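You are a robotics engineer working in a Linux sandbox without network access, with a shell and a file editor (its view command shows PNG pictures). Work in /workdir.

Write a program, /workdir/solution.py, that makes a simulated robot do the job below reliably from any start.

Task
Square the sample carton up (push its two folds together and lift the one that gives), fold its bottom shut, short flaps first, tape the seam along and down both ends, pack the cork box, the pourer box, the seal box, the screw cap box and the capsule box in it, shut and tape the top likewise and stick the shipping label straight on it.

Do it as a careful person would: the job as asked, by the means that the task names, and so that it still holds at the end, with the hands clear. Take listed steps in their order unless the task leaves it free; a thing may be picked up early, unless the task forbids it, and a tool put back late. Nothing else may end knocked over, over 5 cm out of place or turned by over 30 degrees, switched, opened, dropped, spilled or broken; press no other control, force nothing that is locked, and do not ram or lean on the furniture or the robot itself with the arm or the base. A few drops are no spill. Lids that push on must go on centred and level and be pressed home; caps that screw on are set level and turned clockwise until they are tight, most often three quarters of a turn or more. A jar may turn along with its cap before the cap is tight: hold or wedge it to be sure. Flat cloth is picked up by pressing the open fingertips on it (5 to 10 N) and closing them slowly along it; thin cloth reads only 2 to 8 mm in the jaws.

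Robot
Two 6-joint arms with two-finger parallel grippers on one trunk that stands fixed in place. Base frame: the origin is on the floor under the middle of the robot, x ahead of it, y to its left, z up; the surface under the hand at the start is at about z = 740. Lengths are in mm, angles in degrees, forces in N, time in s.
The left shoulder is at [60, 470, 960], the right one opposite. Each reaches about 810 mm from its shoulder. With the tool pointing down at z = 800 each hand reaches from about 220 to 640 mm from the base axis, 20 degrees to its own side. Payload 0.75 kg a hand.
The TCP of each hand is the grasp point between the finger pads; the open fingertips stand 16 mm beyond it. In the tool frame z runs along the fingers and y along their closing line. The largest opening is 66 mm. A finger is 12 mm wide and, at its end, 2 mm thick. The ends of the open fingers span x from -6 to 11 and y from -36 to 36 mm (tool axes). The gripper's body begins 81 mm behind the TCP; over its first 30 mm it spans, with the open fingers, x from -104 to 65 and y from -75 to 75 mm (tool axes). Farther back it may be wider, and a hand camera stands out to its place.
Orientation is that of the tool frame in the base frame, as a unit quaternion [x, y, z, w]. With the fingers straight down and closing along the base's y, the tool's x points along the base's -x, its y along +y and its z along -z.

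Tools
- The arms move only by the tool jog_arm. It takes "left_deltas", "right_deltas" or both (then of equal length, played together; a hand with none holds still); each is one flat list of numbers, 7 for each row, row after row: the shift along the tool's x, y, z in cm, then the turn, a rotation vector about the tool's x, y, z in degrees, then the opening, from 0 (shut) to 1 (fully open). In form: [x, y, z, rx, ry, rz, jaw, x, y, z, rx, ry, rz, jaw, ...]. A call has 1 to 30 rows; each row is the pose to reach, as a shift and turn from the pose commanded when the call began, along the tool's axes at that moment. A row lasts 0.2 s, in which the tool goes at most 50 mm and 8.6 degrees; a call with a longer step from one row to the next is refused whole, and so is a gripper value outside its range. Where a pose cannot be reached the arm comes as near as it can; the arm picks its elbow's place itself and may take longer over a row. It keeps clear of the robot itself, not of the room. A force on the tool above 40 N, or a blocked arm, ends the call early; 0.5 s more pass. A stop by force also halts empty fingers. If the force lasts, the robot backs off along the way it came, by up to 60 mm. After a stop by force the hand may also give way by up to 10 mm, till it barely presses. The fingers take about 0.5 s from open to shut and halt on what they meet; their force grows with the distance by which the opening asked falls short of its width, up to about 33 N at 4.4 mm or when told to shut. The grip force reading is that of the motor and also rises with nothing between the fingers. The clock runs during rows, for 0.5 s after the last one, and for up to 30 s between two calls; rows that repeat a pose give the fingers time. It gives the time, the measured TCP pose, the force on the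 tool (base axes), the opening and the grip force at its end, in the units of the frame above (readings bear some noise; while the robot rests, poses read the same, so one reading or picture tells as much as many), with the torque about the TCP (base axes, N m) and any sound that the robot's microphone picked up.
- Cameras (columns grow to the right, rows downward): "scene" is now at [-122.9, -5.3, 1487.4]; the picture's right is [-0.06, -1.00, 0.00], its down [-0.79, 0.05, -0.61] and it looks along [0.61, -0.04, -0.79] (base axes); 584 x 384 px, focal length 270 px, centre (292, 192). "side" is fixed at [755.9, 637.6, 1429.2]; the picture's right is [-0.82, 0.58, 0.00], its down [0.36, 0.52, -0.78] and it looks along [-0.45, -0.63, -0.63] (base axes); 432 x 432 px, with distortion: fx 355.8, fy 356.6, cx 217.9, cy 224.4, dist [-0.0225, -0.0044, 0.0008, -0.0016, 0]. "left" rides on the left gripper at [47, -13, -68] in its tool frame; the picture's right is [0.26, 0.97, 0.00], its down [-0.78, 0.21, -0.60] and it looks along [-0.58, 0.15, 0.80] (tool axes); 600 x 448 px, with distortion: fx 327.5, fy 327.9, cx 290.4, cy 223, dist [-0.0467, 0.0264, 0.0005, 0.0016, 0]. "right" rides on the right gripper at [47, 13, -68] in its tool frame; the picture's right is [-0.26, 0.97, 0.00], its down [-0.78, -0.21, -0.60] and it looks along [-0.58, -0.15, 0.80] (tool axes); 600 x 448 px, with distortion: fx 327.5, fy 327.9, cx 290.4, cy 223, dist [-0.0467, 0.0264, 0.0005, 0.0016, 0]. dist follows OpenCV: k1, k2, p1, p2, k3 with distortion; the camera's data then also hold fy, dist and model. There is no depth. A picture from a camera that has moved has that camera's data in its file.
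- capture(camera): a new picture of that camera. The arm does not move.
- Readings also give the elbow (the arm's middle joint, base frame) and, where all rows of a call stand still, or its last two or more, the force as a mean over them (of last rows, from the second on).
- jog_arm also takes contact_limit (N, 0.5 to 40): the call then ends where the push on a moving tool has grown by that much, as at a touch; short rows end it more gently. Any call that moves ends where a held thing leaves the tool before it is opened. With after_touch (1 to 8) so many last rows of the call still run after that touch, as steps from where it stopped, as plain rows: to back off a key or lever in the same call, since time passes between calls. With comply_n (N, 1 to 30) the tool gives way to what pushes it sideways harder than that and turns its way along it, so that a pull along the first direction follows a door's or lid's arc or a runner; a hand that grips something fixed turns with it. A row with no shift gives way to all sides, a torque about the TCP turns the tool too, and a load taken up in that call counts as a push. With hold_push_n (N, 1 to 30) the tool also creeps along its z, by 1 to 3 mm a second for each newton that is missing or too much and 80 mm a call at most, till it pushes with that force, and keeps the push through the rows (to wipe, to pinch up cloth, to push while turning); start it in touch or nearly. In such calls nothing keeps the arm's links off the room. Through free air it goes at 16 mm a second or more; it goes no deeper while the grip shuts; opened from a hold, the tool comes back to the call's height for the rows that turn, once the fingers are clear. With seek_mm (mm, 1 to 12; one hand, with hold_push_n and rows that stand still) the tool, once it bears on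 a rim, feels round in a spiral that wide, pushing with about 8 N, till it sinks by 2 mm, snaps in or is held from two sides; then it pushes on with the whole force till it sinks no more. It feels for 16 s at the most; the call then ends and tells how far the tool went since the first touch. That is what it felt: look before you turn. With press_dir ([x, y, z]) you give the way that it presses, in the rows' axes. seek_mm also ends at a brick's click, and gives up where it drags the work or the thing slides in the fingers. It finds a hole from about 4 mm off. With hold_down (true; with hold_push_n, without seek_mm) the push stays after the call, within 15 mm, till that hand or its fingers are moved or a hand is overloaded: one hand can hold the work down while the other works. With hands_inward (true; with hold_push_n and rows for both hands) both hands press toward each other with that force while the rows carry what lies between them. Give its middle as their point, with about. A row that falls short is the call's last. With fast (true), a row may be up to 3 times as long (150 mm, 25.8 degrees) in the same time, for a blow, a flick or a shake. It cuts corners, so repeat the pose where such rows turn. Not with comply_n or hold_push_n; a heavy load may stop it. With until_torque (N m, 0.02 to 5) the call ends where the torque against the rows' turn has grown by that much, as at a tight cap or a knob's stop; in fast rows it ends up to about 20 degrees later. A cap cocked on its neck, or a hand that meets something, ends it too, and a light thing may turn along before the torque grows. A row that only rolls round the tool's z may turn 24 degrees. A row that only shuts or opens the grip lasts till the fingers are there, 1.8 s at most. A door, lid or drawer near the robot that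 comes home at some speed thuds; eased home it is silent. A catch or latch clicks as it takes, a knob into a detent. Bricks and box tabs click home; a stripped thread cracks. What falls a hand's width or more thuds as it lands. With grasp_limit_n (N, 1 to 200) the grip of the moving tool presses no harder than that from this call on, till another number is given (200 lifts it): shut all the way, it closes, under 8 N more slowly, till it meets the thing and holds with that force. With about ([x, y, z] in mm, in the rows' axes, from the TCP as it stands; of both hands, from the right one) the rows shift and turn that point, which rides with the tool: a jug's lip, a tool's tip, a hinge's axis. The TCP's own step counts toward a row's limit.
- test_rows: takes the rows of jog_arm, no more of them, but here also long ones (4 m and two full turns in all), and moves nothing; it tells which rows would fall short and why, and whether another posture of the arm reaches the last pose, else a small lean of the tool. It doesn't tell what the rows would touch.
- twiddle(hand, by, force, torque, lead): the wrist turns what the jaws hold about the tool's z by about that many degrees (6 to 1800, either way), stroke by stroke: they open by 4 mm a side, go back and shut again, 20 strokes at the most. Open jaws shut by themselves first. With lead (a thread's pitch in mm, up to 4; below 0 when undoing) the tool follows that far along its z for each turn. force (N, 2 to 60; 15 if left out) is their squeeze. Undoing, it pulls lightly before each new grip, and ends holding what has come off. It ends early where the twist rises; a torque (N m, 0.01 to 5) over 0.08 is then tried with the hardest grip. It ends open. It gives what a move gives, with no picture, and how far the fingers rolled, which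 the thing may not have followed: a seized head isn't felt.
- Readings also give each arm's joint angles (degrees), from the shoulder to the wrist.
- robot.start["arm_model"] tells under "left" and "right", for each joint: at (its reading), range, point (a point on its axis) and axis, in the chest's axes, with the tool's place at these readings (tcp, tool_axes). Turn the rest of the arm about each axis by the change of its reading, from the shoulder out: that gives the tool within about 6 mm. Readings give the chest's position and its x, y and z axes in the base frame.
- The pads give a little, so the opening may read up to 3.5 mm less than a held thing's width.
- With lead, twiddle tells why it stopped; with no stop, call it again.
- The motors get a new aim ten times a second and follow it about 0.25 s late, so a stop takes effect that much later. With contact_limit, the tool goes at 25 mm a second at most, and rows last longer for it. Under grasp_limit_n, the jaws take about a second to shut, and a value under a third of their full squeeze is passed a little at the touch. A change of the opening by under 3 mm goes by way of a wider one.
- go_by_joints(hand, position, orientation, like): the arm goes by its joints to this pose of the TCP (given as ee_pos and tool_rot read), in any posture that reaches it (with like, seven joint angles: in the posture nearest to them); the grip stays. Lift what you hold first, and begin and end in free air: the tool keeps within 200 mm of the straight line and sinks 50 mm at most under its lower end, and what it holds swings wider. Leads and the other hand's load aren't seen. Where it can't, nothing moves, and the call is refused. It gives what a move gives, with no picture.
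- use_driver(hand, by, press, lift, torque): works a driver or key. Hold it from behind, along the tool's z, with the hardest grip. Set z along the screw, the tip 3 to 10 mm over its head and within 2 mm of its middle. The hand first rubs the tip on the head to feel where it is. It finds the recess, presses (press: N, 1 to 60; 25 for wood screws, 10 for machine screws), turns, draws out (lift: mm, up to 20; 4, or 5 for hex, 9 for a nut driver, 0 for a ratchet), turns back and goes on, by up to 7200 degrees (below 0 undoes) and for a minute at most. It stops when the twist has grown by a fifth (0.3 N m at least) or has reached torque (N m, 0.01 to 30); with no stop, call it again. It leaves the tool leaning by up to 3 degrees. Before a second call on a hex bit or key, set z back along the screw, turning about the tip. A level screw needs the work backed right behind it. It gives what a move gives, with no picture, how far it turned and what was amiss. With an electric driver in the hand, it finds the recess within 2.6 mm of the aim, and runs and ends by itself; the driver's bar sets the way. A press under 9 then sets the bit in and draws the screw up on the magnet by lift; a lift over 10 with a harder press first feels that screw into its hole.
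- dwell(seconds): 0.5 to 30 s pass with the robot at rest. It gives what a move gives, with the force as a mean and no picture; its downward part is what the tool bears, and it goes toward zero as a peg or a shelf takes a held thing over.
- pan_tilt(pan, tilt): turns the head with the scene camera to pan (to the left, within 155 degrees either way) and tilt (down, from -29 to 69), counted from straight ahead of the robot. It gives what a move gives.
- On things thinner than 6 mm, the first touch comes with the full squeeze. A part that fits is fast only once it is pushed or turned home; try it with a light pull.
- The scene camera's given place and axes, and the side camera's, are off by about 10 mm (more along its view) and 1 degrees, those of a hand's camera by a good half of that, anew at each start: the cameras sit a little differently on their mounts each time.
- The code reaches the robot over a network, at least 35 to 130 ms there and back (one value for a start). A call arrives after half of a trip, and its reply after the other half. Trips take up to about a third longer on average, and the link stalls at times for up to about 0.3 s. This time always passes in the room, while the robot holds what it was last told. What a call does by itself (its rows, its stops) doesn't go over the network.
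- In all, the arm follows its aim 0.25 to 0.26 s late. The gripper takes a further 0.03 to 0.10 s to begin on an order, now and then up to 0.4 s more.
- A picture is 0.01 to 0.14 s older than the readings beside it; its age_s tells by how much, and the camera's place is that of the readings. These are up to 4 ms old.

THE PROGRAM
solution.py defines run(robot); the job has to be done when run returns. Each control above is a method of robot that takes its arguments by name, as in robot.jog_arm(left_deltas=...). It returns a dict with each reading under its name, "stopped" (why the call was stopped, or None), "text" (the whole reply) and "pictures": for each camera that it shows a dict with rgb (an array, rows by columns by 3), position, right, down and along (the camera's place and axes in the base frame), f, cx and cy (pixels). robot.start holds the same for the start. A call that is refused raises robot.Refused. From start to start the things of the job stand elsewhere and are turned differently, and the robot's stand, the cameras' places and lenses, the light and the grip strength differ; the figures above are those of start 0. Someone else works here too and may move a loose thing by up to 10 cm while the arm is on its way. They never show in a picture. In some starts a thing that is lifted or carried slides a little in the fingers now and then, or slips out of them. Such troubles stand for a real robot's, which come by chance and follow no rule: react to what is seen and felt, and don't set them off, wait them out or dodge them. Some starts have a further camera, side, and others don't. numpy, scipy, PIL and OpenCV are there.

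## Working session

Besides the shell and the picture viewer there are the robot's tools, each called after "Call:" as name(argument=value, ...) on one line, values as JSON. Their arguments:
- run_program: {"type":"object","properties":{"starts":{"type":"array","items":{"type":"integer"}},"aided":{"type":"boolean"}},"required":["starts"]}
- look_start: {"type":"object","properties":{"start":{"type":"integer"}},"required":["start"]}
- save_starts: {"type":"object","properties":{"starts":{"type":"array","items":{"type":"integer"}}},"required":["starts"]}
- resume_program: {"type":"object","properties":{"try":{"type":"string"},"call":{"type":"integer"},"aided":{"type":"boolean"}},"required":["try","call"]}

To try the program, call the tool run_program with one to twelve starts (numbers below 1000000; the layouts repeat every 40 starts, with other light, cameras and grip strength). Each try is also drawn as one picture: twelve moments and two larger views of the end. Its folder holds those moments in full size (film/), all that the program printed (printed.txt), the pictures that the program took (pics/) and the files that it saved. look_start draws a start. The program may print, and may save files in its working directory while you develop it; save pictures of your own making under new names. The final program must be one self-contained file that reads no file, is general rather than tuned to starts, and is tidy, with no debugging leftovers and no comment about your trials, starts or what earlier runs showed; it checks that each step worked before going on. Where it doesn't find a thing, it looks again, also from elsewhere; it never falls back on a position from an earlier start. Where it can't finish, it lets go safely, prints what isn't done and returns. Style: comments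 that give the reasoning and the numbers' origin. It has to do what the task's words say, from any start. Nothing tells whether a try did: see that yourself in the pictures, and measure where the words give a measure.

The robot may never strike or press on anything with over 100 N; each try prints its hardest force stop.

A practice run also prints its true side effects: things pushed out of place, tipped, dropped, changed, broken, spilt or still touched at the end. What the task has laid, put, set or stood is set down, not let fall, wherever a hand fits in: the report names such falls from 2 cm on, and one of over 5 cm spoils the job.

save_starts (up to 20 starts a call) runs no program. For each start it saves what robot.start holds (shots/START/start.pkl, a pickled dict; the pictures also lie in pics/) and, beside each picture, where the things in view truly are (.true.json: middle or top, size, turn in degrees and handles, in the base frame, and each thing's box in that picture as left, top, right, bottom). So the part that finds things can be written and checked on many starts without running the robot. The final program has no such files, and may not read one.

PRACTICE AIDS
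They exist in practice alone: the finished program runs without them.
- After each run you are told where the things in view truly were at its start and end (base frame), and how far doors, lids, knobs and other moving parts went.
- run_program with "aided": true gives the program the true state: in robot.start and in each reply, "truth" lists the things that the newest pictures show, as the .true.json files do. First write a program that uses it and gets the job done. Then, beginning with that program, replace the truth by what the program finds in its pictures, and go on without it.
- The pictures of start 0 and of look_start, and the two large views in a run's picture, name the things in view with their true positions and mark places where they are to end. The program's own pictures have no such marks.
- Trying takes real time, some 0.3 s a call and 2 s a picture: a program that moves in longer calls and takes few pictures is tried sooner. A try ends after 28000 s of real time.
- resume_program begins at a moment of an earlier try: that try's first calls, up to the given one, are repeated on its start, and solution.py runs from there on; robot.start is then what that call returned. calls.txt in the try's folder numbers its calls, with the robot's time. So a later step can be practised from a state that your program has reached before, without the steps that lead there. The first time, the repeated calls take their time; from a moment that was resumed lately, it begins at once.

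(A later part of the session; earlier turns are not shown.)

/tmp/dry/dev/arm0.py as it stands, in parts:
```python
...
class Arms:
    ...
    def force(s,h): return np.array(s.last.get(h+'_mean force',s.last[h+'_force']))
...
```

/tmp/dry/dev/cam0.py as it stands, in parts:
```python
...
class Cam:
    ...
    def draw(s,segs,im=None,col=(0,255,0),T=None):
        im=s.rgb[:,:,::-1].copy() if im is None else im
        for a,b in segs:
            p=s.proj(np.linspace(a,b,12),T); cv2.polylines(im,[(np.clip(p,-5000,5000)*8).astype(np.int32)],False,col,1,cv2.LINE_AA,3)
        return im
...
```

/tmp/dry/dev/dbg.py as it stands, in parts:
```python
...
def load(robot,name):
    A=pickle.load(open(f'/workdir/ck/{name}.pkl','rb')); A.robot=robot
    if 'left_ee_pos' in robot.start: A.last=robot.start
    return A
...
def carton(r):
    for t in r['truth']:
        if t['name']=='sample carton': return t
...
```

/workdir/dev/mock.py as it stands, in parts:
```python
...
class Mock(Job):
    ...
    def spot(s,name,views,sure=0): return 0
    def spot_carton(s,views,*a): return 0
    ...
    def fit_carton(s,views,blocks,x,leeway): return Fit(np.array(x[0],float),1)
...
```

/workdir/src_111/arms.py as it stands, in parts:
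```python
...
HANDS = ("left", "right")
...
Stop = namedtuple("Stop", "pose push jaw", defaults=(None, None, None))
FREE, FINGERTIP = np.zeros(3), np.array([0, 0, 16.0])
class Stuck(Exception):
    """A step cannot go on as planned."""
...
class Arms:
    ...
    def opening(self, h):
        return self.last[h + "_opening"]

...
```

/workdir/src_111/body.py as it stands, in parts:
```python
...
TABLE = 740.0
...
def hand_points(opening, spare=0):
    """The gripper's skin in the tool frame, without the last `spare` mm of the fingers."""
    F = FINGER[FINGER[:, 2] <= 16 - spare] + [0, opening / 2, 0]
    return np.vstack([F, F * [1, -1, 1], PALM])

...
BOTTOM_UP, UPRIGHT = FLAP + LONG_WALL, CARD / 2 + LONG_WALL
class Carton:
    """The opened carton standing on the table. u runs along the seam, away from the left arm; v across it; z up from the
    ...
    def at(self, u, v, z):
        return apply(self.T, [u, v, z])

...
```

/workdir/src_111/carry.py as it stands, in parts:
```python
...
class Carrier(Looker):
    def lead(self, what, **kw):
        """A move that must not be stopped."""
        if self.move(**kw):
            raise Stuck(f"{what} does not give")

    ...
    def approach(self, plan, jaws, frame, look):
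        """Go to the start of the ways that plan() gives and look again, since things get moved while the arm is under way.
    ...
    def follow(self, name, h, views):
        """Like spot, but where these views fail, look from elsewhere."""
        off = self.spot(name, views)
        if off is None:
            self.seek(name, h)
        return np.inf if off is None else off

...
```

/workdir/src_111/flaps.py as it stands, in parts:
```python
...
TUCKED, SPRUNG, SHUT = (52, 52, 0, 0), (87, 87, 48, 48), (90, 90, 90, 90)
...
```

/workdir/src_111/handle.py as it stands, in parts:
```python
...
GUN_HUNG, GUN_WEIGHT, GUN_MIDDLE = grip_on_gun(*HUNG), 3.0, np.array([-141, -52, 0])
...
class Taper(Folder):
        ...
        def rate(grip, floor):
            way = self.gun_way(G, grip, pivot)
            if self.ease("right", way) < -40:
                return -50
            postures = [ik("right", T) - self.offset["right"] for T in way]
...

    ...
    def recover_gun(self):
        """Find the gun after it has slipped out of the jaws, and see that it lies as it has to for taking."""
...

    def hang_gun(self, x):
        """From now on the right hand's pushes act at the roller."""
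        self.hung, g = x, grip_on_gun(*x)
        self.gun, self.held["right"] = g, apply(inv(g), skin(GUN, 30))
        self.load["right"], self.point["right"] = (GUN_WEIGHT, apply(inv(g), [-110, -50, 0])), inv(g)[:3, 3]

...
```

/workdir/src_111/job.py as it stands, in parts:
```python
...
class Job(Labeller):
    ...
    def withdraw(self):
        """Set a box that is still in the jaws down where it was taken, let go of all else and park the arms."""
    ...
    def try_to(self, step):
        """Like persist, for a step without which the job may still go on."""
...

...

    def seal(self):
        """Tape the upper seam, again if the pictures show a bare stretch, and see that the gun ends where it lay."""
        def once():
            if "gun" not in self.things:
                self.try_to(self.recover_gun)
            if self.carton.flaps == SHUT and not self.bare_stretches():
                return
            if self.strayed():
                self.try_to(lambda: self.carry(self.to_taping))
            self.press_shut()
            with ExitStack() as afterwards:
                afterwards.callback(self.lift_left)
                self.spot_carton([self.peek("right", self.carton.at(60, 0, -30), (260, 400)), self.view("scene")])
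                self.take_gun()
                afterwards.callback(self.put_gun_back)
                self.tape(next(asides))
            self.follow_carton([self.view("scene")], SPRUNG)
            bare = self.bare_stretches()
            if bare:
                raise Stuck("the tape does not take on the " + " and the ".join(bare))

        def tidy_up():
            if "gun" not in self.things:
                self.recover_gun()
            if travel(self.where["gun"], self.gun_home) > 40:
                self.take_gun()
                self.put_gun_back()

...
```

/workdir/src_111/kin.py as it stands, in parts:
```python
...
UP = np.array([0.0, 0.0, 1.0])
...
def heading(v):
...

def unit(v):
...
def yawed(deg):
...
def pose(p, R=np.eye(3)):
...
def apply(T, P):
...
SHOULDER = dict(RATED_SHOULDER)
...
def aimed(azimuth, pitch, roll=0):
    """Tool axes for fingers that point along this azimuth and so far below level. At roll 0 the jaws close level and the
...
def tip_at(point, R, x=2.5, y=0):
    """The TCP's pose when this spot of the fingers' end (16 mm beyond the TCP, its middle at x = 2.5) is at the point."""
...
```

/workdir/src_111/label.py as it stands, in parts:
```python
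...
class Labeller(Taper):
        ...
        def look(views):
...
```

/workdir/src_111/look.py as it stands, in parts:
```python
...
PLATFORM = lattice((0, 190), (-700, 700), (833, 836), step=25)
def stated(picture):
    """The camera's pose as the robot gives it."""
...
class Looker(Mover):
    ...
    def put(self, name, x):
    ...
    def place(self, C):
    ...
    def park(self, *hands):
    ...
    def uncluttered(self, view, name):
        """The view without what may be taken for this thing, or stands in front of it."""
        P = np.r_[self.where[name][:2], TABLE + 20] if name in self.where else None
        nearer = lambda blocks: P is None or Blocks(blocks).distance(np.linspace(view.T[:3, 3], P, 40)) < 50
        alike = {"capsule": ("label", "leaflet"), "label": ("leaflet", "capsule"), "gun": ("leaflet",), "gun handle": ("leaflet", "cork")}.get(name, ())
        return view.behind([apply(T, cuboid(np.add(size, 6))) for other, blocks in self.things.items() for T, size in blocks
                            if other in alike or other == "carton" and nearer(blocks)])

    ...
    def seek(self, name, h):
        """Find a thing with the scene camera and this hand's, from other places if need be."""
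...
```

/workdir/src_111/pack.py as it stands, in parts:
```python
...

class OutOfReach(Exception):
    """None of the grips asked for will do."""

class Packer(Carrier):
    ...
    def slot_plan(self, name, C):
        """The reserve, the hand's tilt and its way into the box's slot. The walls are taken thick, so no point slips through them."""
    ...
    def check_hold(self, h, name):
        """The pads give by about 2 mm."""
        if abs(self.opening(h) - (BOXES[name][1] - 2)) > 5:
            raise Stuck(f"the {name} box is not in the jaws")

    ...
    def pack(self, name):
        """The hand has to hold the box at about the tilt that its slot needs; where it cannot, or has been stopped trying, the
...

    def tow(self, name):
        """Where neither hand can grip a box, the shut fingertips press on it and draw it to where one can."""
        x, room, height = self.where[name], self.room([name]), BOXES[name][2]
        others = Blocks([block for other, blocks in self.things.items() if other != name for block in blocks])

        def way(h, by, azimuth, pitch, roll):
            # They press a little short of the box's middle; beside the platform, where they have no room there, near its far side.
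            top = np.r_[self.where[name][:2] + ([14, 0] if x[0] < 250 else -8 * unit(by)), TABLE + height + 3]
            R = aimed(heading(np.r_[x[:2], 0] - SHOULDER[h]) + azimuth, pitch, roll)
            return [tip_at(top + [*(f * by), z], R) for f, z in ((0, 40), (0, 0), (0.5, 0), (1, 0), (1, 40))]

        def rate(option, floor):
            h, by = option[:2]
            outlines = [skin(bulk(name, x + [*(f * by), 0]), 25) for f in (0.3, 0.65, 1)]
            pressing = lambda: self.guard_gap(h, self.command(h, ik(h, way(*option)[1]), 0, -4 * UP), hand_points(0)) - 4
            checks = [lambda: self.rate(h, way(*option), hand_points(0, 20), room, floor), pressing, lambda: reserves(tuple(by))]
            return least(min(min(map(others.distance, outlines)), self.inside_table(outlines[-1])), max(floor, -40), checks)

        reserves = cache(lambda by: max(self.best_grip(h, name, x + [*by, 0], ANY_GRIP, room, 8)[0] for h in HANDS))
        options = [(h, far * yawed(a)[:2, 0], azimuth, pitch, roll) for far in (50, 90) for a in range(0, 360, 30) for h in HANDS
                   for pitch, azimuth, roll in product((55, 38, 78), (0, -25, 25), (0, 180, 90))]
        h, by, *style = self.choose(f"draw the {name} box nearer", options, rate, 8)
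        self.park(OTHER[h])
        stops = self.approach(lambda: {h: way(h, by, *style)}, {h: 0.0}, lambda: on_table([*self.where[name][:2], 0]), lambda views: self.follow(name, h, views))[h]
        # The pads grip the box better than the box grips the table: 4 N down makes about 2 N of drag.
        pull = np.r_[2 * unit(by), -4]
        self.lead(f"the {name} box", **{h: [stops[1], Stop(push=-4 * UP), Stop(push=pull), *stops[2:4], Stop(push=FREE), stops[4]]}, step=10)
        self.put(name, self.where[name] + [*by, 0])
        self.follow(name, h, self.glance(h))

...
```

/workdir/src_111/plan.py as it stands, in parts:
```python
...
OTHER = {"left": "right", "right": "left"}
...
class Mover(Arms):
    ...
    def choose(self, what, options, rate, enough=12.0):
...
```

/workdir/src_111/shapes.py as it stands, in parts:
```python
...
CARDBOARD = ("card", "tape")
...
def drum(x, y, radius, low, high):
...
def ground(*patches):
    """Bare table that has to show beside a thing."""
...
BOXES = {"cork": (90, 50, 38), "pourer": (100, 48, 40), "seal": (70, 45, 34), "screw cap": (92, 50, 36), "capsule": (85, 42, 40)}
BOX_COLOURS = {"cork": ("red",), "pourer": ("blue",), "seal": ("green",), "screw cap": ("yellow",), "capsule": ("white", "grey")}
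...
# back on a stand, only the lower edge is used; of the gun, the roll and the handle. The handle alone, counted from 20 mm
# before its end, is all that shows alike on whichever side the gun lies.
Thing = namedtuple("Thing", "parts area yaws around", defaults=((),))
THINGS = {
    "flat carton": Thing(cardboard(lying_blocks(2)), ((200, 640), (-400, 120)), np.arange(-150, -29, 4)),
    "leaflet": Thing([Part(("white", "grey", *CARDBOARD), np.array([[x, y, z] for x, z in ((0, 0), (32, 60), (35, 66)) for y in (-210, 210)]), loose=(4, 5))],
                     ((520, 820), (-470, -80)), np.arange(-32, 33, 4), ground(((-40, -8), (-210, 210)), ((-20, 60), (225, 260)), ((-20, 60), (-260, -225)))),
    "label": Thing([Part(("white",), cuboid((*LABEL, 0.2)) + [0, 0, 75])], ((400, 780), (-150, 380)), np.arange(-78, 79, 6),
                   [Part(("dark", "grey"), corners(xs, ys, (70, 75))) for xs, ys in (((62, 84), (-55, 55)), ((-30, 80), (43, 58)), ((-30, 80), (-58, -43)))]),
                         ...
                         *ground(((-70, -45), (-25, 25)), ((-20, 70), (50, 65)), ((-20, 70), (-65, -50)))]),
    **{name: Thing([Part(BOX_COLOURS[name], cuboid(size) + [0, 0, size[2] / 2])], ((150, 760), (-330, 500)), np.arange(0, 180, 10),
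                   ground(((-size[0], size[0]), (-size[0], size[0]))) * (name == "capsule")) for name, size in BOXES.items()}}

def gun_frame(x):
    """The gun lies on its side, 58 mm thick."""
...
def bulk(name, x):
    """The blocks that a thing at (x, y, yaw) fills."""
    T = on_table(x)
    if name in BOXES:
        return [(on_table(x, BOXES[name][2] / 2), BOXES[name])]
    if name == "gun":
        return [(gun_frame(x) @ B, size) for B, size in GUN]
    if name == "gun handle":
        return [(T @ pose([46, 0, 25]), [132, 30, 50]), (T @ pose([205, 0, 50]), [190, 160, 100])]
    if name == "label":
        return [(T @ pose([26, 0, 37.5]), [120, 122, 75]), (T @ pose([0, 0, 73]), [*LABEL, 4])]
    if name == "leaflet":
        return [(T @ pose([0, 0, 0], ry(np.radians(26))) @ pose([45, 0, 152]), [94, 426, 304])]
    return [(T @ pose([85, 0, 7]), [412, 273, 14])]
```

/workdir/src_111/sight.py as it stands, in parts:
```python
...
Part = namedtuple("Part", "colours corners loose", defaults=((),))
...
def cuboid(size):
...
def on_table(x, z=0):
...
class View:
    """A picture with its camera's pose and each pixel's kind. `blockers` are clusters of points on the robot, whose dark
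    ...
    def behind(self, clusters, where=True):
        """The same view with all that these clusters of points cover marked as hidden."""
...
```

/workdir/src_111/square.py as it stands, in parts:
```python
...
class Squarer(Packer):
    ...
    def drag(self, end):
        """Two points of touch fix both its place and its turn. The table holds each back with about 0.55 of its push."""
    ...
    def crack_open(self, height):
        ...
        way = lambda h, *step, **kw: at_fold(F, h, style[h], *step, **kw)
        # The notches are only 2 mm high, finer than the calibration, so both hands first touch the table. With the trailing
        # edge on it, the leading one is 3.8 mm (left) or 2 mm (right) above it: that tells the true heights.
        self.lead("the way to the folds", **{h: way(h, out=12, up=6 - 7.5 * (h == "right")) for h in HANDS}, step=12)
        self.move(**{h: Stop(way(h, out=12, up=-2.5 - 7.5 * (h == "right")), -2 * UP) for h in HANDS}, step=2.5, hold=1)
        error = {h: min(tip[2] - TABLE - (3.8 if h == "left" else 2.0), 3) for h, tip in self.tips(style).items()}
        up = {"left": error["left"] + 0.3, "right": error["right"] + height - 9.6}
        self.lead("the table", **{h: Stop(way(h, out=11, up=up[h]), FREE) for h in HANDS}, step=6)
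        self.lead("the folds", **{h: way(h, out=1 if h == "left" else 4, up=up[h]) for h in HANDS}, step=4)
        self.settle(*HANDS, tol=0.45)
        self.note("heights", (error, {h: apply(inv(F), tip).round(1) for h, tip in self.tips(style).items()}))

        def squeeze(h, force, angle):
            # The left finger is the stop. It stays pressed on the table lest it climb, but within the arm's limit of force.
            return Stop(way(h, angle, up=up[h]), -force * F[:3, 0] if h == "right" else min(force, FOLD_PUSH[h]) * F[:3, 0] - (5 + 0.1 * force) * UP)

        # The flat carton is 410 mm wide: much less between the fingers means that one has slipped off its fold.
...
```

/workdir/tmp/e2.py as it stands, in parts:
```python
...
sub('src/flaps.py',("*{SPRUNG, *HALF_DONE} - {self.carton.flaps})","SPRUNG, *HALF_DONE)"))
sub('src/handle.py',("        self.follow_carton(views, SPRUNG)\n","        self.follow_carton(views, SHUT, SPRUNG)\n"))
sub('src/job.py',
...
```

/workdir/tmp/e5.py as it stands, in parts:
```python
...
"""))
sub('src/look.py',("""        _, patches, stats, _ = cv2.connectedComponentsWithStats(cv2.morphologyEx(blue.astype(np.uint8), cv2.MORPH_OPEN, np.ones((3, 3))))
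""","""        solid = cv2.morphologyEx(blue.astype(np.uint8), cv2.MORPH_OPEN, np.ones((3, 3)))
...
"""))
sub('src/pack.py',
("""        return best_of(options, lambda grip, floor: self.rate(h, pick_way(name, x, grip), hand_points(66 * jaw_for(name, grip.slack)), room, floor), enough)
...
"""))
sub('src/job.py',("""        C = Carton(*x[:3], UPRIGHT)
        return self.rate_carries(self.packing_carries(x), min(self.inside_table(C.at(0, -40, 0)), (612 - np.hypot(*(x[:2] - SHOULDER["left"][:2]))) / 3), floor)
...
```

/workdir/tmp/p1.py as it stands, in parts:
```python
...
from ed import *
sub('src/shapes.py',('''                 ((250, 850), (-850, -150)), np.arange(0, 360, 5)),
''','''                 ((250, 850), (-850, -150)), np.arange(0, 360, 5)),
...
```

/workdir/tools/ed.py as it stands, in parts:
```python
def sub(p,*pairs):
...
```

View /workdir/tmp/a.png

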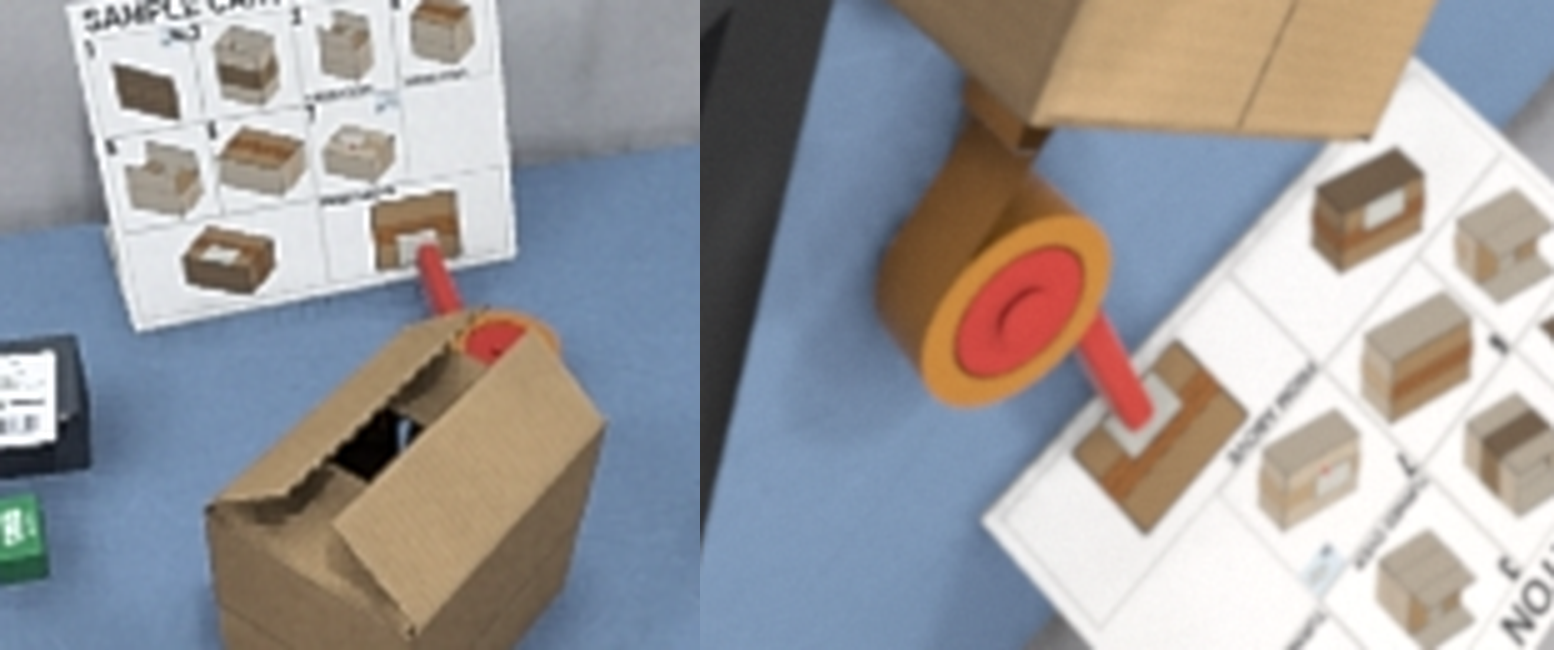

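```bash
cd /workdir; cat src/sight.py | sed -n 60,221p
```

```text
        self.kind[self.shows("white") & (self.light < -0.05)] = KINDS.index("grey")
        self.kind[(self.light < -1.35) | self.shows("grey", "table") & (self.light < -0.7)] = KINDS.index("dark")
        self.kind = self.behind(blockers, self.shows("dark", "grey")).kind

    def shows(self, *kinds):
        return np.isin(self.kind, [KINDS.index(kind) for kind in kinds])

    def behind(self, clusters, where=True):
        """The same view with all that these clusters of points cover marked as hidden."""
        view, mask = copy.copy(self), np.zeros_like(self.kind)
        for P in clusters:
            P = P[(P - self.T[:3, 3]) @ self.T[:3, 2] > 8]
            if len(P) > 2:
                cv2.fillConvexPoly(mask, cv2.convexHull(np.clip(self.project(P), -9e3, 9e3).astype(np.int32)), 1)
        view.kind = self.kind * ~((mask > 0) & where)
        return view

    def scale(self, P):
        """Pixels per millimetre at these points."""
        return self.focus[0] / np.linalg.norm(P.mean(0) - self.T[:3, 3])

    def project(self, P, T=None):
        """OpenCV's lens model, held in check far outside the picture, where its polynomial would fold back."""
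        T = self.T if T is None else T
        c = (P - T[:3, 3]) @ T[:3, :3]
        x, y = (c[..., i] / np.maximum(c[..., 2], 1) for i in (0, 1))
        r, (k1, k2, p1, p2, k3) = np.minimum(x * x + y * y, 2), self.dist
        g = 1 + r * (k1 + r * (k2 + r * k3))
        return np.stack([x * g + 2 * p1 * x * y + p2 * (r + 2 * np.minimum(x * x, 2)),
                         y * g + p1 * (r + 2 * np.minimum(y * y, 2)) + 2 * p2 * x * y], -1) * self.focus + self.centre

    def within(self, px):
        col, row = np.moveaxis(np.round(np.clip(px, -1e4, 1e4)).astype(int), -1, 0)
        inside = (col >= 0) & (row >= 0) & (col < self.rgb.shape[1]) & (row < self.rgb.shape[0])
        return col * inside, row * inside, inside

    def pixels(self, P):
        col, row, inside = self.within(self.project(P))
        return col, row, inside & ((P - self.T[:3, 3]) @ self.T[:3, 2] > 10)

    def kinds_at(self, P):
        col, row, inside = self.pixels(P)
        return self.kind[row, col] * inside

    def outline(self, parts):
        """Places along the parts' joint outline, 3.5 pixels or mm apart, as weights on their stacked corners; with the outward
        normal in the picture and the part's number for each."""
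        V = np.vstack([part.corners for part in parts])
        c = (V - self.T[:3, 3]) @ self.T[:3, :3]
        if c[:, 2].min() < 10:
            return np.zeros((0, len(V))), np.zeros((0, 2)), np.zeros(0, int)
        flat, first = c[:, :2] / c[:, 2:] * self.focus, np.cumsum([0] + [len(part.corners) for part in parts])
        rings = [a + cv2.convexHull(flat[a:b].astype(np.float32), returnPoints=False)[:, 0] for a, b in zip(first, first[1:])]
        sides = []
        for ring in rings:
            along = flat[np.roll(ring, -1)] - flat[ring]
            sides.append(along[:, ::-1] * [1, -1] / (np.linalg.norm(along, axis=1, keepdims=True) + 1e-9))
        weights, normals, owners = [np.zeros((0, len(V)))], [], []
        for k, (ring, outward) in enumerate(zip(rings, sides)):
            for i, j, normal in zip(ring, np.roll(ring, -1), outward):
                if i - first[k] in parts[k].loose or j - first[k] in parts[k].loose:
                    continue
                n = int(min(np.linalg.norm(flat[i] - flat[j]), np.linalg.norm(V[i] - V[j])) / 3.5 + 0.5)
                W = np.zeros((n, len(V)))
                W[:, j] = (np.arange(n) + 0.5) / max(n, 1)
                W[:, i] = 1 - W[:, j]
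                p = (W @ c)[:, :2] / (W @ c)[:, 2:] * self.focus + 0.05 * normal
                covered = [((p[:, None] - flat[other]) * s).sum(2).max(1) < 0 for other, s in zip(rings, sides)]
                W = W[~np.any(covered, 0)]
                weights.append(W)
                normals += [normal] * len(W)
                owners += [k] * len(W)
        return np.vstack(weights), np.reshape(normals, (-1, 2)), np.array(owners, int)

    def edges(self, parts, reach):
        """Look across the expected outline, `reach` mm either way, for the nearest place where the part's colour ends.
        Returns the outline's weights and normals, the pixels found, and how many places were in sight."""
        W, normals, owners = self.outline(parts)
        V = np.vstack([part.corners for part in parts])
        expected, reach = self.project(W @ V), int(np.clip(reach * self.scale(V), 3, 70))
        steps = np.arange(-reach - 4, reach + 5)
        col, row, inside = self.within(expected[:, None] + steps[:, None] * normals[:, None])
        kind = self.kind[row, col] * inside
        own = np.array([[name in part.colours for name in KINDS] for part in parts])[owners[:, None], kind]
        other, at = ~own & (kind > 0), np.arange(3, len(steps) - 4)
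        ends = own[:, at - 2] & own[:, at - 1] & own[:, at] & ~own[:, at + 1]
        ends &= other[:, at + 2] & other[:, at + 3] & (kind[:, at + 4] > 0)
        in_sight = (kind[:, reach + 1:reach + 9] > 0).all(1)
        found = ends.any(1)
        rough = steps[at[np.argmin(np.abs(steps[at] + 0.5) + 999 * ~ends, 1)]] + 0.5
        # The edge lies where the colour is halfway from the inner to the outer one, which blur does not shift.
        fine = np.linspace(-3, 3, 13)
        line = expected[:, None] + (rough[:, None] + fine)[..., None] * normals[:, None]
        rgb = np.stack([map_coordinates(self.rgb[..., c], (line[..., 1], line[..., 0]), order=1, mode="nearest") for c in range(3)], -1)
        rgb -= 0.7 * rgb.mean(2, keepdims=True)
        step = rgb[:, :2].mean(1) - rgb[:, -2:].mean(1)
        level = np.einsum("ijk,ik->ij", rgb - rgb[:, -2:].mean(1, keepdims=True), step) / ((step ** 2).sum(1, keepdims=True) + 1e-6)
        at_edge = expected + (rough - 3.25 + 0.5 * np.clip(3 * level - 1, 0, 1).sum(1))[:, None] * normals
        return W[found], normals[found], at_edge[found], np.count_nonzero(in_sight | found)

def refine(views, shape, x, leeway, reaches=(15, 6, 2.5), cameras=None):
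    """Fit x so that the outline of shape(x) lies on the pictures' edges, looking less far for them each round.
    leeway: how far each number may be off; cameras(x): the views' poses, where x holds their errors too."""
    x = first = np.array(x, float)
    stack = lambda x: np.vstack([part.corners for part in shape(x)])
    for reach in reaches:
        for view, T in zip(views, cameras(x) if cameras else ()):
            view.T = T
        found = [view.edges(shape(x), reach) for view in views]
        scale = np.concatenate([np.full(len(W), view.scale(stack(x))) for view, (W, *_) in zip(views, found)])

        def misfit(x):
            V, poses = stack(x), cameras(x) if cameras else [view.T for view in views]
            return np.concatenate([((view.project(W @ V, T) - px) * normals).sum(1) for view, T, (W, normals, px, _) in zip(views, poses, found)])

        # A Cauchy loss disarms edges of other things. Neighbouring points err alike, so each counts as 2.5 pixels uncertain.
        soft = np.maximum(reach * scale / 4, 1.0)
        tamed = lambda r: np.sign(r) * soft * np.sqrt(np.log1p((r / soft) ** 2)) / 2.5
        x = least_squares(lambda x: np.r_[tamed(misfit(x)), (x - first) / leeway], x, x_scale=leeway, max_nfev=12).x
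    support = np.count_nonzero(np.abs(misfit(x)) < np.maximum(1.6, 1.5 * scale)) / max(sum(count for *_, count in found), 14)
    return Fit(x, support)

def candidates(views, parts, area, yaws, count):
    """Rough places (x, y, yaw) at which the thing shows its own colour in most pictures and the table's in none, best first.
    The pictures are laid on a 5 mm grid at a few heights; a place's score is then a sum of shifted copies of these maps."""
    cell, (low, high) = 5.0, np.transpose(area)
    points = []
    for part in parts:
        V, rng = part.corners, np.random.default_rng(0)
        mix = np.vstack([np.eye(len(V)), rng.dirichlet(np.full(len(V), 1.2 / len(V)), 50)])
        P = V.mean(0) + 0.88 * (mix @ V - V.mean(0))
        levels = np.linspace(P[:, 2].min(), P[:, 2].max(), 2 + int(np.ptp(P[:, 2]) / 40))
        points += [(part.colours, levels[np.argmin(np.abs(levels - p[2]))], p[:2]) for p in P]
    pad = int(max(np.linalg.norm(p) for *_, p in points) / cell) + 2
    size = ((high - low) / cell).astype(int) + 1
    grid = low + cell * (np.moveaxis(np.indices(size + 2 * pad), 0, -1) - pad)
    maps = {}
    for colours, z in {point[:2] for point in points}:
        worth = np.array([1.0 if kind in colours else 0 if kind == "hidden" else -1.0 if kind == "table" else -0.25 for kind in KINDS], np.float32)
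        maps[colours, z] = sum(worth[view.kinds_at(np.dstack([grid, np.full(grid.shape[:2], TABLE + z)]))] for view in views)
    score = np.zeros((len(yaws), *size), np.float32)
    for k, yaw in enumerate(yaws):
        R = yawed(yaw)[:2, :2]
        for colours, z, p in points:
            i, j = np.round(R @ p / cell).astype(int) + pad
            score[k] += maps[colours, z][i:i + size[0], j:j + size[1]]
    for _ in range(count):
        k, i, j = np.unravel_index(score.argmax(), score.shape)
        if score[k, i, j] < 0.1 * len(points):
            return
        yield np.r_[low + cell * np.array([i, j]), yaws[k]]
        score[:, max(i - 7, 0):i + 8, max(j - 7, 0):j + 8] = -1

def find(views, parts, area, yaws, count=3, reaches=(18, 7, 2.5), around=()):
    """The best fit of a thing that stands on the table within this area, or None."""
    best = None
    for x in candidates(views, [*parts, *around], area, yaws, count):
        fit = refine(views, lambda x: moved(on_table(x), parts), x, np.array([15, 15, 15.0]), reaches)
        best = fit if best is None or fit.support > best.support else best
        if best.support > 0.7:
            break
    return best
```

```bash
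cd /workdir; export OMP_NUM_THREADS=1 OPENBLAS_NUM_THREADS=1; cat dev/mock.py | head -70; cat dev/stub.py; cat > tmp/h262.py <<'E'
import sys,json; sys.path[:0]=['/workdir/dev']
from mock import *
from PIL import Image
A=Mock(22,True); casts={}
def V(n):
    p=json.load(open(f'runs/111_start262/pics/{n}.json')); p['rgb']=np.array(Image.open(f'runs/111_start262/pics/{n}.png').convert('RGB'))
    return View(p,stated(p),[PLATFORM],casts,n[4:])
print(A.where)
v=V('076_scene')
for nm in ('leaflet','gun'):
    A.where.pop(nm,None); Job.spot(A,nm,[v],0.2)
A.things.pop('flat carton',None); A.things.pop('gun',None)
A.place(Carton(370,-190,-49,BOTTOM_UP,SPRUNG))
A.fit_carton=lambda *a: Job.fit_carton(A,*a)
Job.spot_carton(A,[V('307_scene')])
L=A.things['leaflet']
for masked in (1,0):
    if not masked: del A.things['leaflet']
    for ns in (['307_scene'],['316_right','307_scene'],['361_right','362_scene']):
        for nm in ('gun handle','gun'):
            A.where.pop(nm,None); A.things.pop(nm,None); print(masked,ns,end=' '); Job.spot(A,nm,[V(n) for n in ns],0.6)
E
python tmp/h262.py
```

```text
"""dry run of the planning over the layouts: no physics, no pictures"""
import sys; sys.path[:0]=['/workdir/src','/workdir/dev']
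from job import *
import pickle, time, traceback
np.set_printoptions(precision=1,suppress=True,linewidth=220,legacy='1.25')
LAY=pickle.load(open('/workdir/dev/layouts.pkl','rb'))
class Failed(Exception): pass
class Mock(Job):
    def __init__(s,n,verbose=False):
        class R: start={f'{h}_{k}':v for h in HANDS for k,v in (('joint angles',angles_of(h,PARKED[h])),('ee_pos',fk(h,PARKED[h])[:3,3]),('opening',66))}
        Mover.__init__(s,R()); s.where,s.carton,s.notes,s.verbose={},None,[],verbose
        s.mount={h:pose([47,13*SIDE[h],-68],Rot.from_matrix(np.array([[-.26*SIDE[h],.97,0],[-.78,-.21*SIDE[h],-.6],[-.58,-.15*SIDE[h],.8]]).T).as_matrix()) for h in HANDS}
        rng=np.random.default_rng(n); noisy=n>=40
        for h in HANDS: s.offset[h]=np.radians(rng.normal(0,1,6)*[1.3,.4,.3,3.5,2.5,2.5])*noisy; SHOULDER[h]=RATED_SHOULDER[h]+rng.normal(0,3,3)*[1,1,0]*noisy
        common=rng.normal(0,1,3)*[4,4,0]*noisy
        for k,x in LAY[n%40].items():
            if k=='rims': s.rims=x
            else: s.put('flat carton' if k=='flat' else k,x+common+rng.normal(0,1,3)*[2,2,1]*noisy)
        s.gun_home=s.where['gun']; s.holding={}; s.balked=set(); s.shear=0; s.flaps_seen=np.full(4,90.)
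    def read_joints(s,h): return s.goal[h]-s.offset[h] if hasattr(s,'goal') else PARKED[h]
    def call(s,name,**k): s.calls+=1; return dict(stopped=None,text='')
    def report(s,r): pass
    def view(s,c): s.calls+=1
    def note(s,what,best=None,top=None):
        s.notes.append((what,best,top))
        if s.verbose: print('  ',what,best,top and round(top,1))
    def spot(s,name,views,sure=0): return 0
    def spot_carton(s,views,*a): return 0
    def check_hold(s,h,n): pass
    def check_gun(s): pass
    def in_carton(s,n,v): return True
    def sight_gun(s,x): return True
    def bare_stretches(s): return []
    def label_turn(s): return 0
    def let_go(s,*h): raise Failed(s.notes[-1][1])
    def fit_carton(s,views,blocks,x,leeway): return Fit(np.array(x[0],float),1)
    def holds(s,h,name): return True
    def tips(s,style):
        t=Job.tips(s,style)
        return {'left':np.array([0,0,743.8]),'right':np.array([0,0,742])} if t['right'][2]<745 else t
def dry(n,steps,verbose=False):
    t0=time.time(); A=Mock(n,verbose); err=''
    try: steps(A)
    except (Stuck,Failed) as e: err='STUCK '+str(e)
    return A,err,time.time()-t0
def from_ck(name,verbose=True):
    d=pickle.load(open(f'/workdir/ck/{name}.pkl','rb')); A=Mock(0,verbose); SHOULDER.update(d.pop('_sh')); A.__dict__.update(d); A.verbose=verbose; return A
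import sys; sys.path.insert(0,'/workdir/dev')
from dbg4 import *
def run(robot): stages(robot,watching=('all',))
{'flat carton': array([ 494., -155.,  -85.]), 'gun': array([ 693.8, -595.7,   -0.6]), 'leaflet': array([ 732.8, -256.1,    0. ]), 'label': array([660., 101.,  -3.]), 'cork': array([380.,  78.,  98.]), 'pourer': array([449., 311., 148.]), 'seal': array([ 546.,  113., -178.]), 'screw cap': array([ 423.,  198., -174.]), 'capsule': array([638., 232.,  51.])}
   spot leaflet [ 821. -228.    1.] 100.0
   spot gun [ 708. -583.   -0.] 88.4
   carton [ 412.7 -196.6  -47.8    0.4   87.    87.    50.    52.1] 85.7
1 ['307_scene']    spot gun handle [ 735. -525.   90.] 0.0
1 ['307_scene']    spot gun [ 685. -255.  145.] 0.0
1 ['316_right', '307_scene']    spot gun handle [ 555. -470.   36.] 0.0
1 ['316_right', '307_scene']    spot gun [ 614. -246.  163.] 37.8
1 ['361_right', '362_scene']    spot gun handle [ 753. -470.   91.] 3.8
1 ['361_right', '362_scene']    spot gun [ 576. -321.  203.] 65.0
0 ['307_scene']    spot gun handle [ 745. -100.  348.] 0.0
0 ['307_scene']    spot gun [ 640. -280.  174.] 33.3
0 ['316_right', '307_scene']    spot gun handle [ 555. -470.   36.] 0.0
0 ['316_right', '307_scene']    spot gun [ 605. -255.  170.] 32.8
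0 ['361_right', '362_scene']    spot gun handle [ 717. -420.   61.] 15.3
0 ['361_right', '362_scene']    spot gun [ 592. -276.  180.] 42.7
```

```bash
cd /workdir; export OMP_NUM_THREADS=1 OPENBLAS_NUM_THREADS=1; grep -n '"the folds"' src/*.py; cat > tmp/e1.py <<'E'
import sys; sys.path.insert(0,'tools')
from ed import sub
sub('src/shapes.py',
('''# before its end, is all that shows alike on whichever side the gun lies.
Thing = namedtuple("Thing", "parts area yaws around", defaults=((),))
''','''# before its end, and the roll alone show alike on whichever side the gun lies.
Thing = namedtuple("Thing", "parts area yaws around", defaults=((),))

def box_thing(name):
    size = BOXES[name]
    return Thing([Part(BOX_COLOURS[name], cuboid(size) + [0, 0, size[2] / 2])], ((150, 760), (-330, 500)), np.arange(0, 180, 10),
                 ground(((-size[0], size[0]), (-size[0], size[0]))) * (name == "capsule"))

'''),
('''    **{name: Thing([Part(BOX_COLOURS[name], cuboid(size) + [0, 0, size[2] / 2])], ((150, 760), (-330, 500)), np.arange(0, 180, 10),
                   ground(((-size[0], size[0]), (-size[0], size[0]))) * (name == "capsule")) for name, size in BOXES.items()}}
''','''    "tape roll": Thing([Part(("red", "yellow", *CARDBOARD), drum(0, 0, 53.5, 5, 54))], ((200, 800), (-900, -50)), [0]),
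    **{name: box_thing(name) for name in BOXES}}

def roll_over(name):
    """From now on this box counts as lying on its other long side."""
    length, width, height = BOXES[name]
    BOXES[name] = length, height, width
    THINGS[name] = box_thing(name)
'''),
('''    if name == "label":
''','''    if name == "tape roll":
        return [(T @ pose([0, 0, 29]), [107, 107, 58])]
    if name == "label":
'''))
sub('src/look.py',
('''"gun": ("leaflet",), "gun handle": ("leaflet", "cork")}.get(name, ())''','''"gun": ("leaflet",), "gun handle": ("leaflet", "cork"),
                 "tape roll": ("leaflet", "cork", "screw cap")}.get(name, ())'''))
sub('src/pack.py',
('''        """The pads give by about 2 mm."""
        if abs(self.opening(h) - (BOXES[name][1] - 2)) > 5:
            raise''','''        """The pads give by about 2 mm. A box that is as wide as it should be high has rolled over; it fits its slot that way too."""
        _, width, height = BOXES[name]
        if abs(self.opening(h) + 2 - width) > 5:
            if abs(self.opening(h) + 2 - height) < 3:
                roll_over(name)
                raise Stuck(f"the {name} box has rolled over")
            raise'''),
('''class OutOfReach(Exception):''','''def towing(h, top, by, azimuth, pitch, roll):
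    """The shut fingertips come down on this point, go along by `by` and rise."""
    R = aimed(heading(top - SHOULDER[h]) + azimuth, pitch, roll)
    return [tip_at(top + [*(f * by), z], R) for f, z in ((0, 40), (0, 0), (0.5, 0), (1, 0), (1, 40))]

TOWING_STYLES = [(azimuth, pitch, roll) for pitch, azimuth, roll in product((55, 38, 78), (0, -25, 25), (0, 180, 90))]

class OutOfReach(Exception):'''),
('''    def tow(self, name):
''','''    def draw(self, h, name, way, by, force):
        """Press on a thing and draw it along way(). The pads grip it better than it grips the table, which drags with about half
        the force."""
        self.park(OTHER[h])
        stops = self.approach(lambda: {h: way()}, {h: 0.0}, lambda: on_table([*self.where[name][:2], 0]), lambda views: self.follow(name, h, views))[h]
        pull = force * np.r_[unit(by) / 2, -1]
        self.lead("the thing drawn", **{h: [stops[1], Stop(push=-force * UP), Stop(push=pull), *stops[2:4], Stop(push=FREE), stops[4]]}, step=10)
        self.put(name, self.where[name] + [*by, 0])

    def tow(self, name):
'''),
('''        def way(h, by, azimuth, pitch, roll):
''','''        def way(h, by, *style):
'''),
('''            top = np.r_[self.where[name][:2] + ([14, 0] if x[0] < 250 else -8 * unit(by)), TABLE + height + 3]
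            R = aimed(heading(np.r_[x[:2], 0] - SHOULDER[h]) + azimuth, pitch, roll)
            return [tip_at(top + [*(f * by), z], R) for f, z in ((0, 40), (0, 0), (0.5, 0), (1, 0), (1, 40))]
''','''            return towing(h, np.r_[self.where[name][:2] + ([14, 0] if x[0] < 250 else -8 * unit(by)), TABLE + height + 3], by, *style)
'''),
('''        options = [(h, far * yawed(a)[:2, 0], azimuth, pitch, roll) for far in (50, 90) for a in range(0, 360, 30) for h in HANDS
                   for pitch, azimuth, roll in product((55, 38, 78), (0, -25, 25), (0, 180, 90))]
''','''        options = [(h, far * yawed(a)[:2, 0], *style) for far in (50, 90) for a in range(0, 360, 30) for h in HANDS for style in TOWING_STYLES]
'''),
('''        self.park(OTHER[h])
        stops = self.approach(lambda: {h: way(h, by, *style)}, {h: 0.0}, lambda: on_table([*self.where[name][:2], 0]), lambda views: self.follow(name, h, views))[h]
        # The pads grip the box better than the box grips the table: 4 N down makes about 2 N of drag.
        pull = np.r_[2 * unit(by), -4]
        self.lead(f"the {name} box", **{h: [stops[1], Stop(push=-4 * UP), Stop(push=pull), *stops[2:4], Stop(push=FREE), stops[4]]}, step=10)
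        self.put(name, self.where[name] + [*by, 0])
''','''        self.draw(h, name, lambda: way(h, by, *style), by, 4)
'''))
sub('src/handle.py',
('''    def hang_gun(self, x):
''','''    def tow_gun(self):
        """A gun that has fallen with its handle hidden or out of reach is drawn by its roll toward its place, and the handle
        trails behind. It is first looked for behind the carton, where the scene camera doesn't see."""
        h, name, room = "right", "tape roll", self.room(["gun", "gun handle"])
        for part in ("gun", "gun handle"):
            self.things.pop(part, None)
        self.where[name] = np.r_[self.carton.at(280, 0, 0)[:2], 0]
        try:
            self.seek(name, h)
            home = apply(gun_frame(self.gun_home), [-200, -34, 0])[:2] - self.where[name][:2]
            way = lambda by, style: towing(h, np.r_[self.where[name][:2], TABLE + 60], by, *style)
            options = product((home, 0.6 * home), TOWING_STYLES)
            by, style = self.choose("draw the tape gun nearer", options, lambda option, floor: self.rate(h, way(*option), hand_points(0, 20), room, floor), 8)
            self.draw(h, name, lambda: way(by, style), by, 3 * GUN_WEIGHT)
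        finally:
            self.things.pop(name, None)

    def hang_gun(self, x):
'''))
sub('src/job.py',
('''    def seal(self):
''','''    def regain_gun(self):
        try:
            self.recover_gun()
        except Stuck:
            self.withdraw()
            self.tow_gun()
            self.recover_gun()

    def seal(self):
'''),
('self.try_to(self.recover_gun)','self.try_to(self.regain_gun)'),
('''                self.recover_gun()
            if travel''','''                self.regain_gun()
            if travel'''))
E
python tmp/e1.py; sed -i 's/self.lead("the folds"/self.lead("the flat carton"/' src/square.py
cat >> tmp/h262.py <<'E'
A.things['leaflet']=L
for nm in ('gun','gun handle'): A.things.pop(nm,None)
for ns in (['307_scene'],['316_right','307_scene'],['313_right','307_scene'],['361_right','362_scene'],['322_right','323_scene'],['319_right','320_scene']):
    nm='tape roll'; A.where.pop(nm,None); A.things.pop(nm,None); print(ns,end=' '); Job.spot(A,nm,[V(n) for n in ns],0.6)
E
python tmp/h262.py | tail -6
cat > tmp/h238.py <<'E'
import sys; sys.path[:0]=['/workdir/dev']
from mock import *
A=Mock(2); C=Carton(355,-40,-77,UPRIGHT)
print([(n,round(A.slot_plan(n,C)[0],1)) for n in BOXES])
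for k in list(BOXES)[:4]:
    roll_over(k); print(k,[(n,round(A.slot_plan(n,C)[0],1)) for n in BOXES]); roll_over(k)
E
python tmp/h238.py; grep -n "def room" -A8 src/plan.py; grep -n "def heading" -A3 src/kin.py
```

```text
src/square.py:162:        self.lead("the folds", **{h: way(h, out=1 if h == "left" else 4, up=up[h]) for h in HANDS}, step=4)
src/square.py:175:            self.lead("the folds", **{h: squeeze(h, force, 2) for h in HANDS}, step=3)
src/square.py:182:            self.lead("the folds", **{h: [squeeze(h, force, 9), squeeze(h, 14, 20)] for h in HANDS}, step=5)
src/square.py:188:            self.lead("the folds", **{h: squeeze(h, 10, 2) for h in HANDS}, step=10)
src/square.py:189:        self.lead("the folds", **{h: [Stop(way(h, up=up[h]), FREE), way(h, out=12), way(h, out=12, up=45)] for h in HANDS}, step=10)
['307_scene']    spot tape roll [ 671. -364.    0.] 14.3
['316_right', '307_scene']    spot tape roll [ 695. -334.    3.] 34.4
['313_right', '307_scene']    spot tape roll [ 702. -323.    2.] 37.6
['361_right', '362_scene']    spot tape roll [ 695. -337.    0.] 62.2
['322_right', '323_scene']    spot tape roll [ 672. -352.   -2.] 85.7
['319_right', '320_scene']    spot tape roll [ 671. -364.    0.] 14.3
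[('cork', 6.9), ('pourer', 7.5), ('seal', 7.8), ('screw cap', 4.0), ('capsule', 4.5)]
cork [('cork', 1.5), ('pourer', 7.5), ('seal', 3.0), ('screw cap', 4.0), ('capsule', 4.5)]
pourer [('cork', 6.9), ('pourer', 3.3), ('seal', 6.0), ('screw cap', 4.0), ('capsule', 4.5)]
seal [('cork', 6.9), ('pourer', 7.5), ('seal', 5.0), ('screw cap', 1.5), ('capsule', 4.5)]
screw cap [('cork', 6.9), ('pourer', 7.5), ('seal', 7.8), ('screw cap', 4.0), ('capsule', 4.5)]
38:    def room(self, skip=(), **instead):
39-        things = {**self.things, **instead}
40-        return Blocks(FIXED + [b for name, blocks in things.items() if name not in skip for b in blocks])
41-
42-    def shape(self, h, opening=None, spare=0):
43-        return np.vstack([hand_points(66 * self.jaw[h] if opening is None else opening, spare), self.held[h]])
44-
45-    def ease(self, h, poses):
46-        """The reserve in joint travel and reach along these poses. Within 215 mm of the shoulder the arm folds onto itself."""
17:def heading(v):
18-    return np.degrees(np.arctan2(v[1], v[0]))
19-
20-def unit(v):
```

```bash
cd /workdir; cp dev/stub.py solution.py
```

```text
(no output)
```

Call:
run_program(starts=[262,238])

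```text
start 262: the program ran to its end; ended at 1249 s after 791 calls; force stops 3, the hardest at 44 N; side effects: none; picture: runs/112_start262/film.png
truly, at the start (base frame, mm): sample carton middle [494.0, -156.0, 742.0], turned -85.0 degrees; cork box middle [380.0, 78.0, 759.0], turned 98.0 degrees; sample carton inside top [450.0, -160.0, 828.0], turned -85.0 degrees; pourer box middle [449.0, 311.0, 760.0], turned 148.0 degrees; seal box middle [546.0, 113.0, 757.0], turned -178.0 degrees; screw cap box middle [423.0, 198.0, 758.0], turned -174.0 degrees; capsule box middle [638.0, 231.0, 760.0], turned 51.0 degrees; shipping label middle [660.0, 101.0, 815.0], turned -93.0 degrees; sample carton left bottom flap middle [401.0, -129.0, 749.0], turned to 0.0 degrees (shut 90.0, open 0.0); sample carton front bottom flap middle [401.0, -164.0, 742.0], turned to 0.0 degrees (shut 90.0, open 0.0); sample carton left wall middle [491.0, -121.0, 749.0], turned to 2.0 degrees (shut 90.0, open 0.0); sample carton back bottom flap middle [416.0, -333.0, 752.0], turned to 0.0 degrees (shut 90.0, open 0.0); sample carton left top flap middle [581.0, -113.0, 749.0], turned to 0.0 degrees (shut 90.0, open 0.0); sample carton front top flap middle [588.0, -147.0, 742.0], turned to 0.0 degrees (shut 90.0, open 0.0); sample carton back wall middle [509.0, -325.0, 752.0], turned to 178.0 degrees (shut 90.0, open 0.0); sample carton right bottom flap middle [423.0, -368.0, 745.0], turned to -0.0 degrees (shut 90.0, open 0.0)
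truly, at the end (base frame, mm): cork box middle [448.0, -243.0, 766.0], turned -49.0 degrees; sample carton inside top [398.0, -193.0, 748.0], turned -50.0 degrees; pourer box middle [445.0, -239.0, 805.0], turned 132.0 degrees; seal box middle [398.0, -122.0, 764.0], turned 131.0 degrees; screw cap box middle [346.0, -172.0, 765.0], turned 131.0 degrees; capsule box middle [351.0, -159.0, 803.0], turned -52.0 degrees; shipping label middle [431.0, -162.0, 845.0], turned -140.0 degrees
truly, parts that move: sample carton left bottom flap turns from 90 (shut) to 0 (open) degrees: 0 at the start, 0 to 99.8 on the way, 89.7 at the end; sample carton front bottom flap turns from 90 (shut) to 0 (open) degrees: 0 at the start, 0 to 90.3 on the way, 90 at the end; sample carton left wall turns from 90 (shut) to 0 (open) degrees: 2 at the start, 2 to 130 on the way, 89.7 at the end; sample carton back bottom flap turns from 90 (shut) to 0 (open) degrees: 0 at the start, 0 to 90.3 on the way, 90 at the end; sample carton left top flap turns from 90 (shut) to 0 (open) degrees: 0 at the start, 0 to 99.8 on the way, 89.9 at the end; sample carton front top flap turns from 90 (shut) to 0 (open) degrees: 0 at the start, -11.6 to 90.3 on the way, 90.2 at the end; sample carton back wall turns from 90 (shut) to 0 (open) degrees: 178 at the start, 50 to 178 on the way, 90.3 at the end; sample carton right bottom flap turns from 90 (shut) to 0 (open) degrees: -0 at the start, -0 to 106.2 on the way, 89.7 at the end
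Trying again, as the way to the seal box does not give.

start 238: the program ran to its end; ended at 1199 s after 777 calls; force stops 0; side effects: none; picture: runs/112_start238/film.png
truly, at the start (base frame, mm): sample carton middle [445.0, -165.0, 742.0], turned -90.0 degrees; cork box middle [319.0, 45.0, 759.0], turned -118.0 degrees; sample carton inside top [400.0, -165.0, 828.0], turned -90.0 degrees; pourer box middle [420.0, 50.0, 760.0], turned -93.0 degrees; seal box middle [511.0, -3.0, 757.0], turned 23.0 degrees; screw cap box middle [340.0, 197.0, 758.0], turned 104.0 degrees; capsule box middle [542.0, 197.0, 760.0], turned -106.0 degrees; shipping label middle [605.0, 60.0, 815.0], turned -90.0 degrees; sample carton left bottom flap middle [355.0, -130.0, 749.0], turned to 0.0 degrees (shut 90.0, open 0.0); sample carton front bottom flap middle [351.0, -165.0, 742.0], turned to 0.0 degrees (shut 90.0, open 0.0); sample carton left wall middle [445.0, -130.0, 749.0], turned to 2.0 degrees (shut 90.0, open 0.0); sample carton back bottom flap middle [351.0, -335.0, 752.0], turned to 0.0 degrees (shut 90.0, open 0.0); sample carton back wall middle [445.0, -335.0, 752.0], turned to 178.0 degrees (shut 90.0, open 0.0); sample carton left top flap middle [535.0, -130.0, 749.0], turned to 0.0 degrees (shut 90.0, open 0.0); label feeder middle [631.0, 60.0, 777.0], turned -90.0 degrees; sample carton right bottom flap middle [355.0, -370.0, 745.0], turned to -0.0 degrees (shut 90.0, open 0.0)
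truly, at the end (base frame, mm): sample carton middle [446.0, -126.0, 792.0], turned -49.0 degrees; cork box middle [424.0, -237.0, 766.0], turned 132.0 degrees; sample carton inside top [380.0, -183.0, 748.0], turned -49.0 degrees; pourer box middle [421.0, -235.0, 805.0], turned 130.0 degrees; seal box middle [374.0, -114.0, 764.0], turned 131.0 degrees; screw cap box middle [324.0, -163.0, 765.0], turned -50.0 degrees; capsule box middle [328.0, -163.0, 803.0], turned 130.0 degrees; shipping label middle [410.0, -150.0, 845.0], turned -140.0 degrees; red tape gun middle [482.0, -603.0, 769.0], turned 9.0 degrees; clamp disc middle [375.0, 765.0, 750.0], turned -90.0 degrees
truly, parts that move: sample carton left bottom flap turns from 90 (shut) to 0 (open) degrees: 0 at the start, 0 to 102.5 on the way, 89.7 at the end; sample carton front bottom flap turns from 90 (shut) to 0 (open) degrees: 0 at the start, 0 to 90.3 on the way, 90 at the end; sample carton left wall turns from 90 (shut) to 0 (open) degrees: 2 at the start, 2 to 128.7 on the way, 89.6 at the end; sample carton back bottom flap turns from 90 (shut) to 0 (open) degrees: 0 at the start, 0 to 90.3 on the way, 90 at the end; sample carton back wall turns from 90 (shut) to 0 (open) degrees: 178 at the start, 51.3 to 178 on the way, 90.4 at the end; sample carton left top flap turns from 90 (shut) to 0 (open) degrees: 0 at the start, 0 to 99.2 on the way, 89.9 at the end; sample carton right bottom flap turns from 90 (shut) to 0 (open) degrees: -0 at the start, -0 to 104.9 on the way, 89.7 at the end; sample carton front top flap turns from 90 (shut) to 0 (open) degrees: 0 at the start, -0.4 to 90.3 on the way, 90.2 at the end
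```

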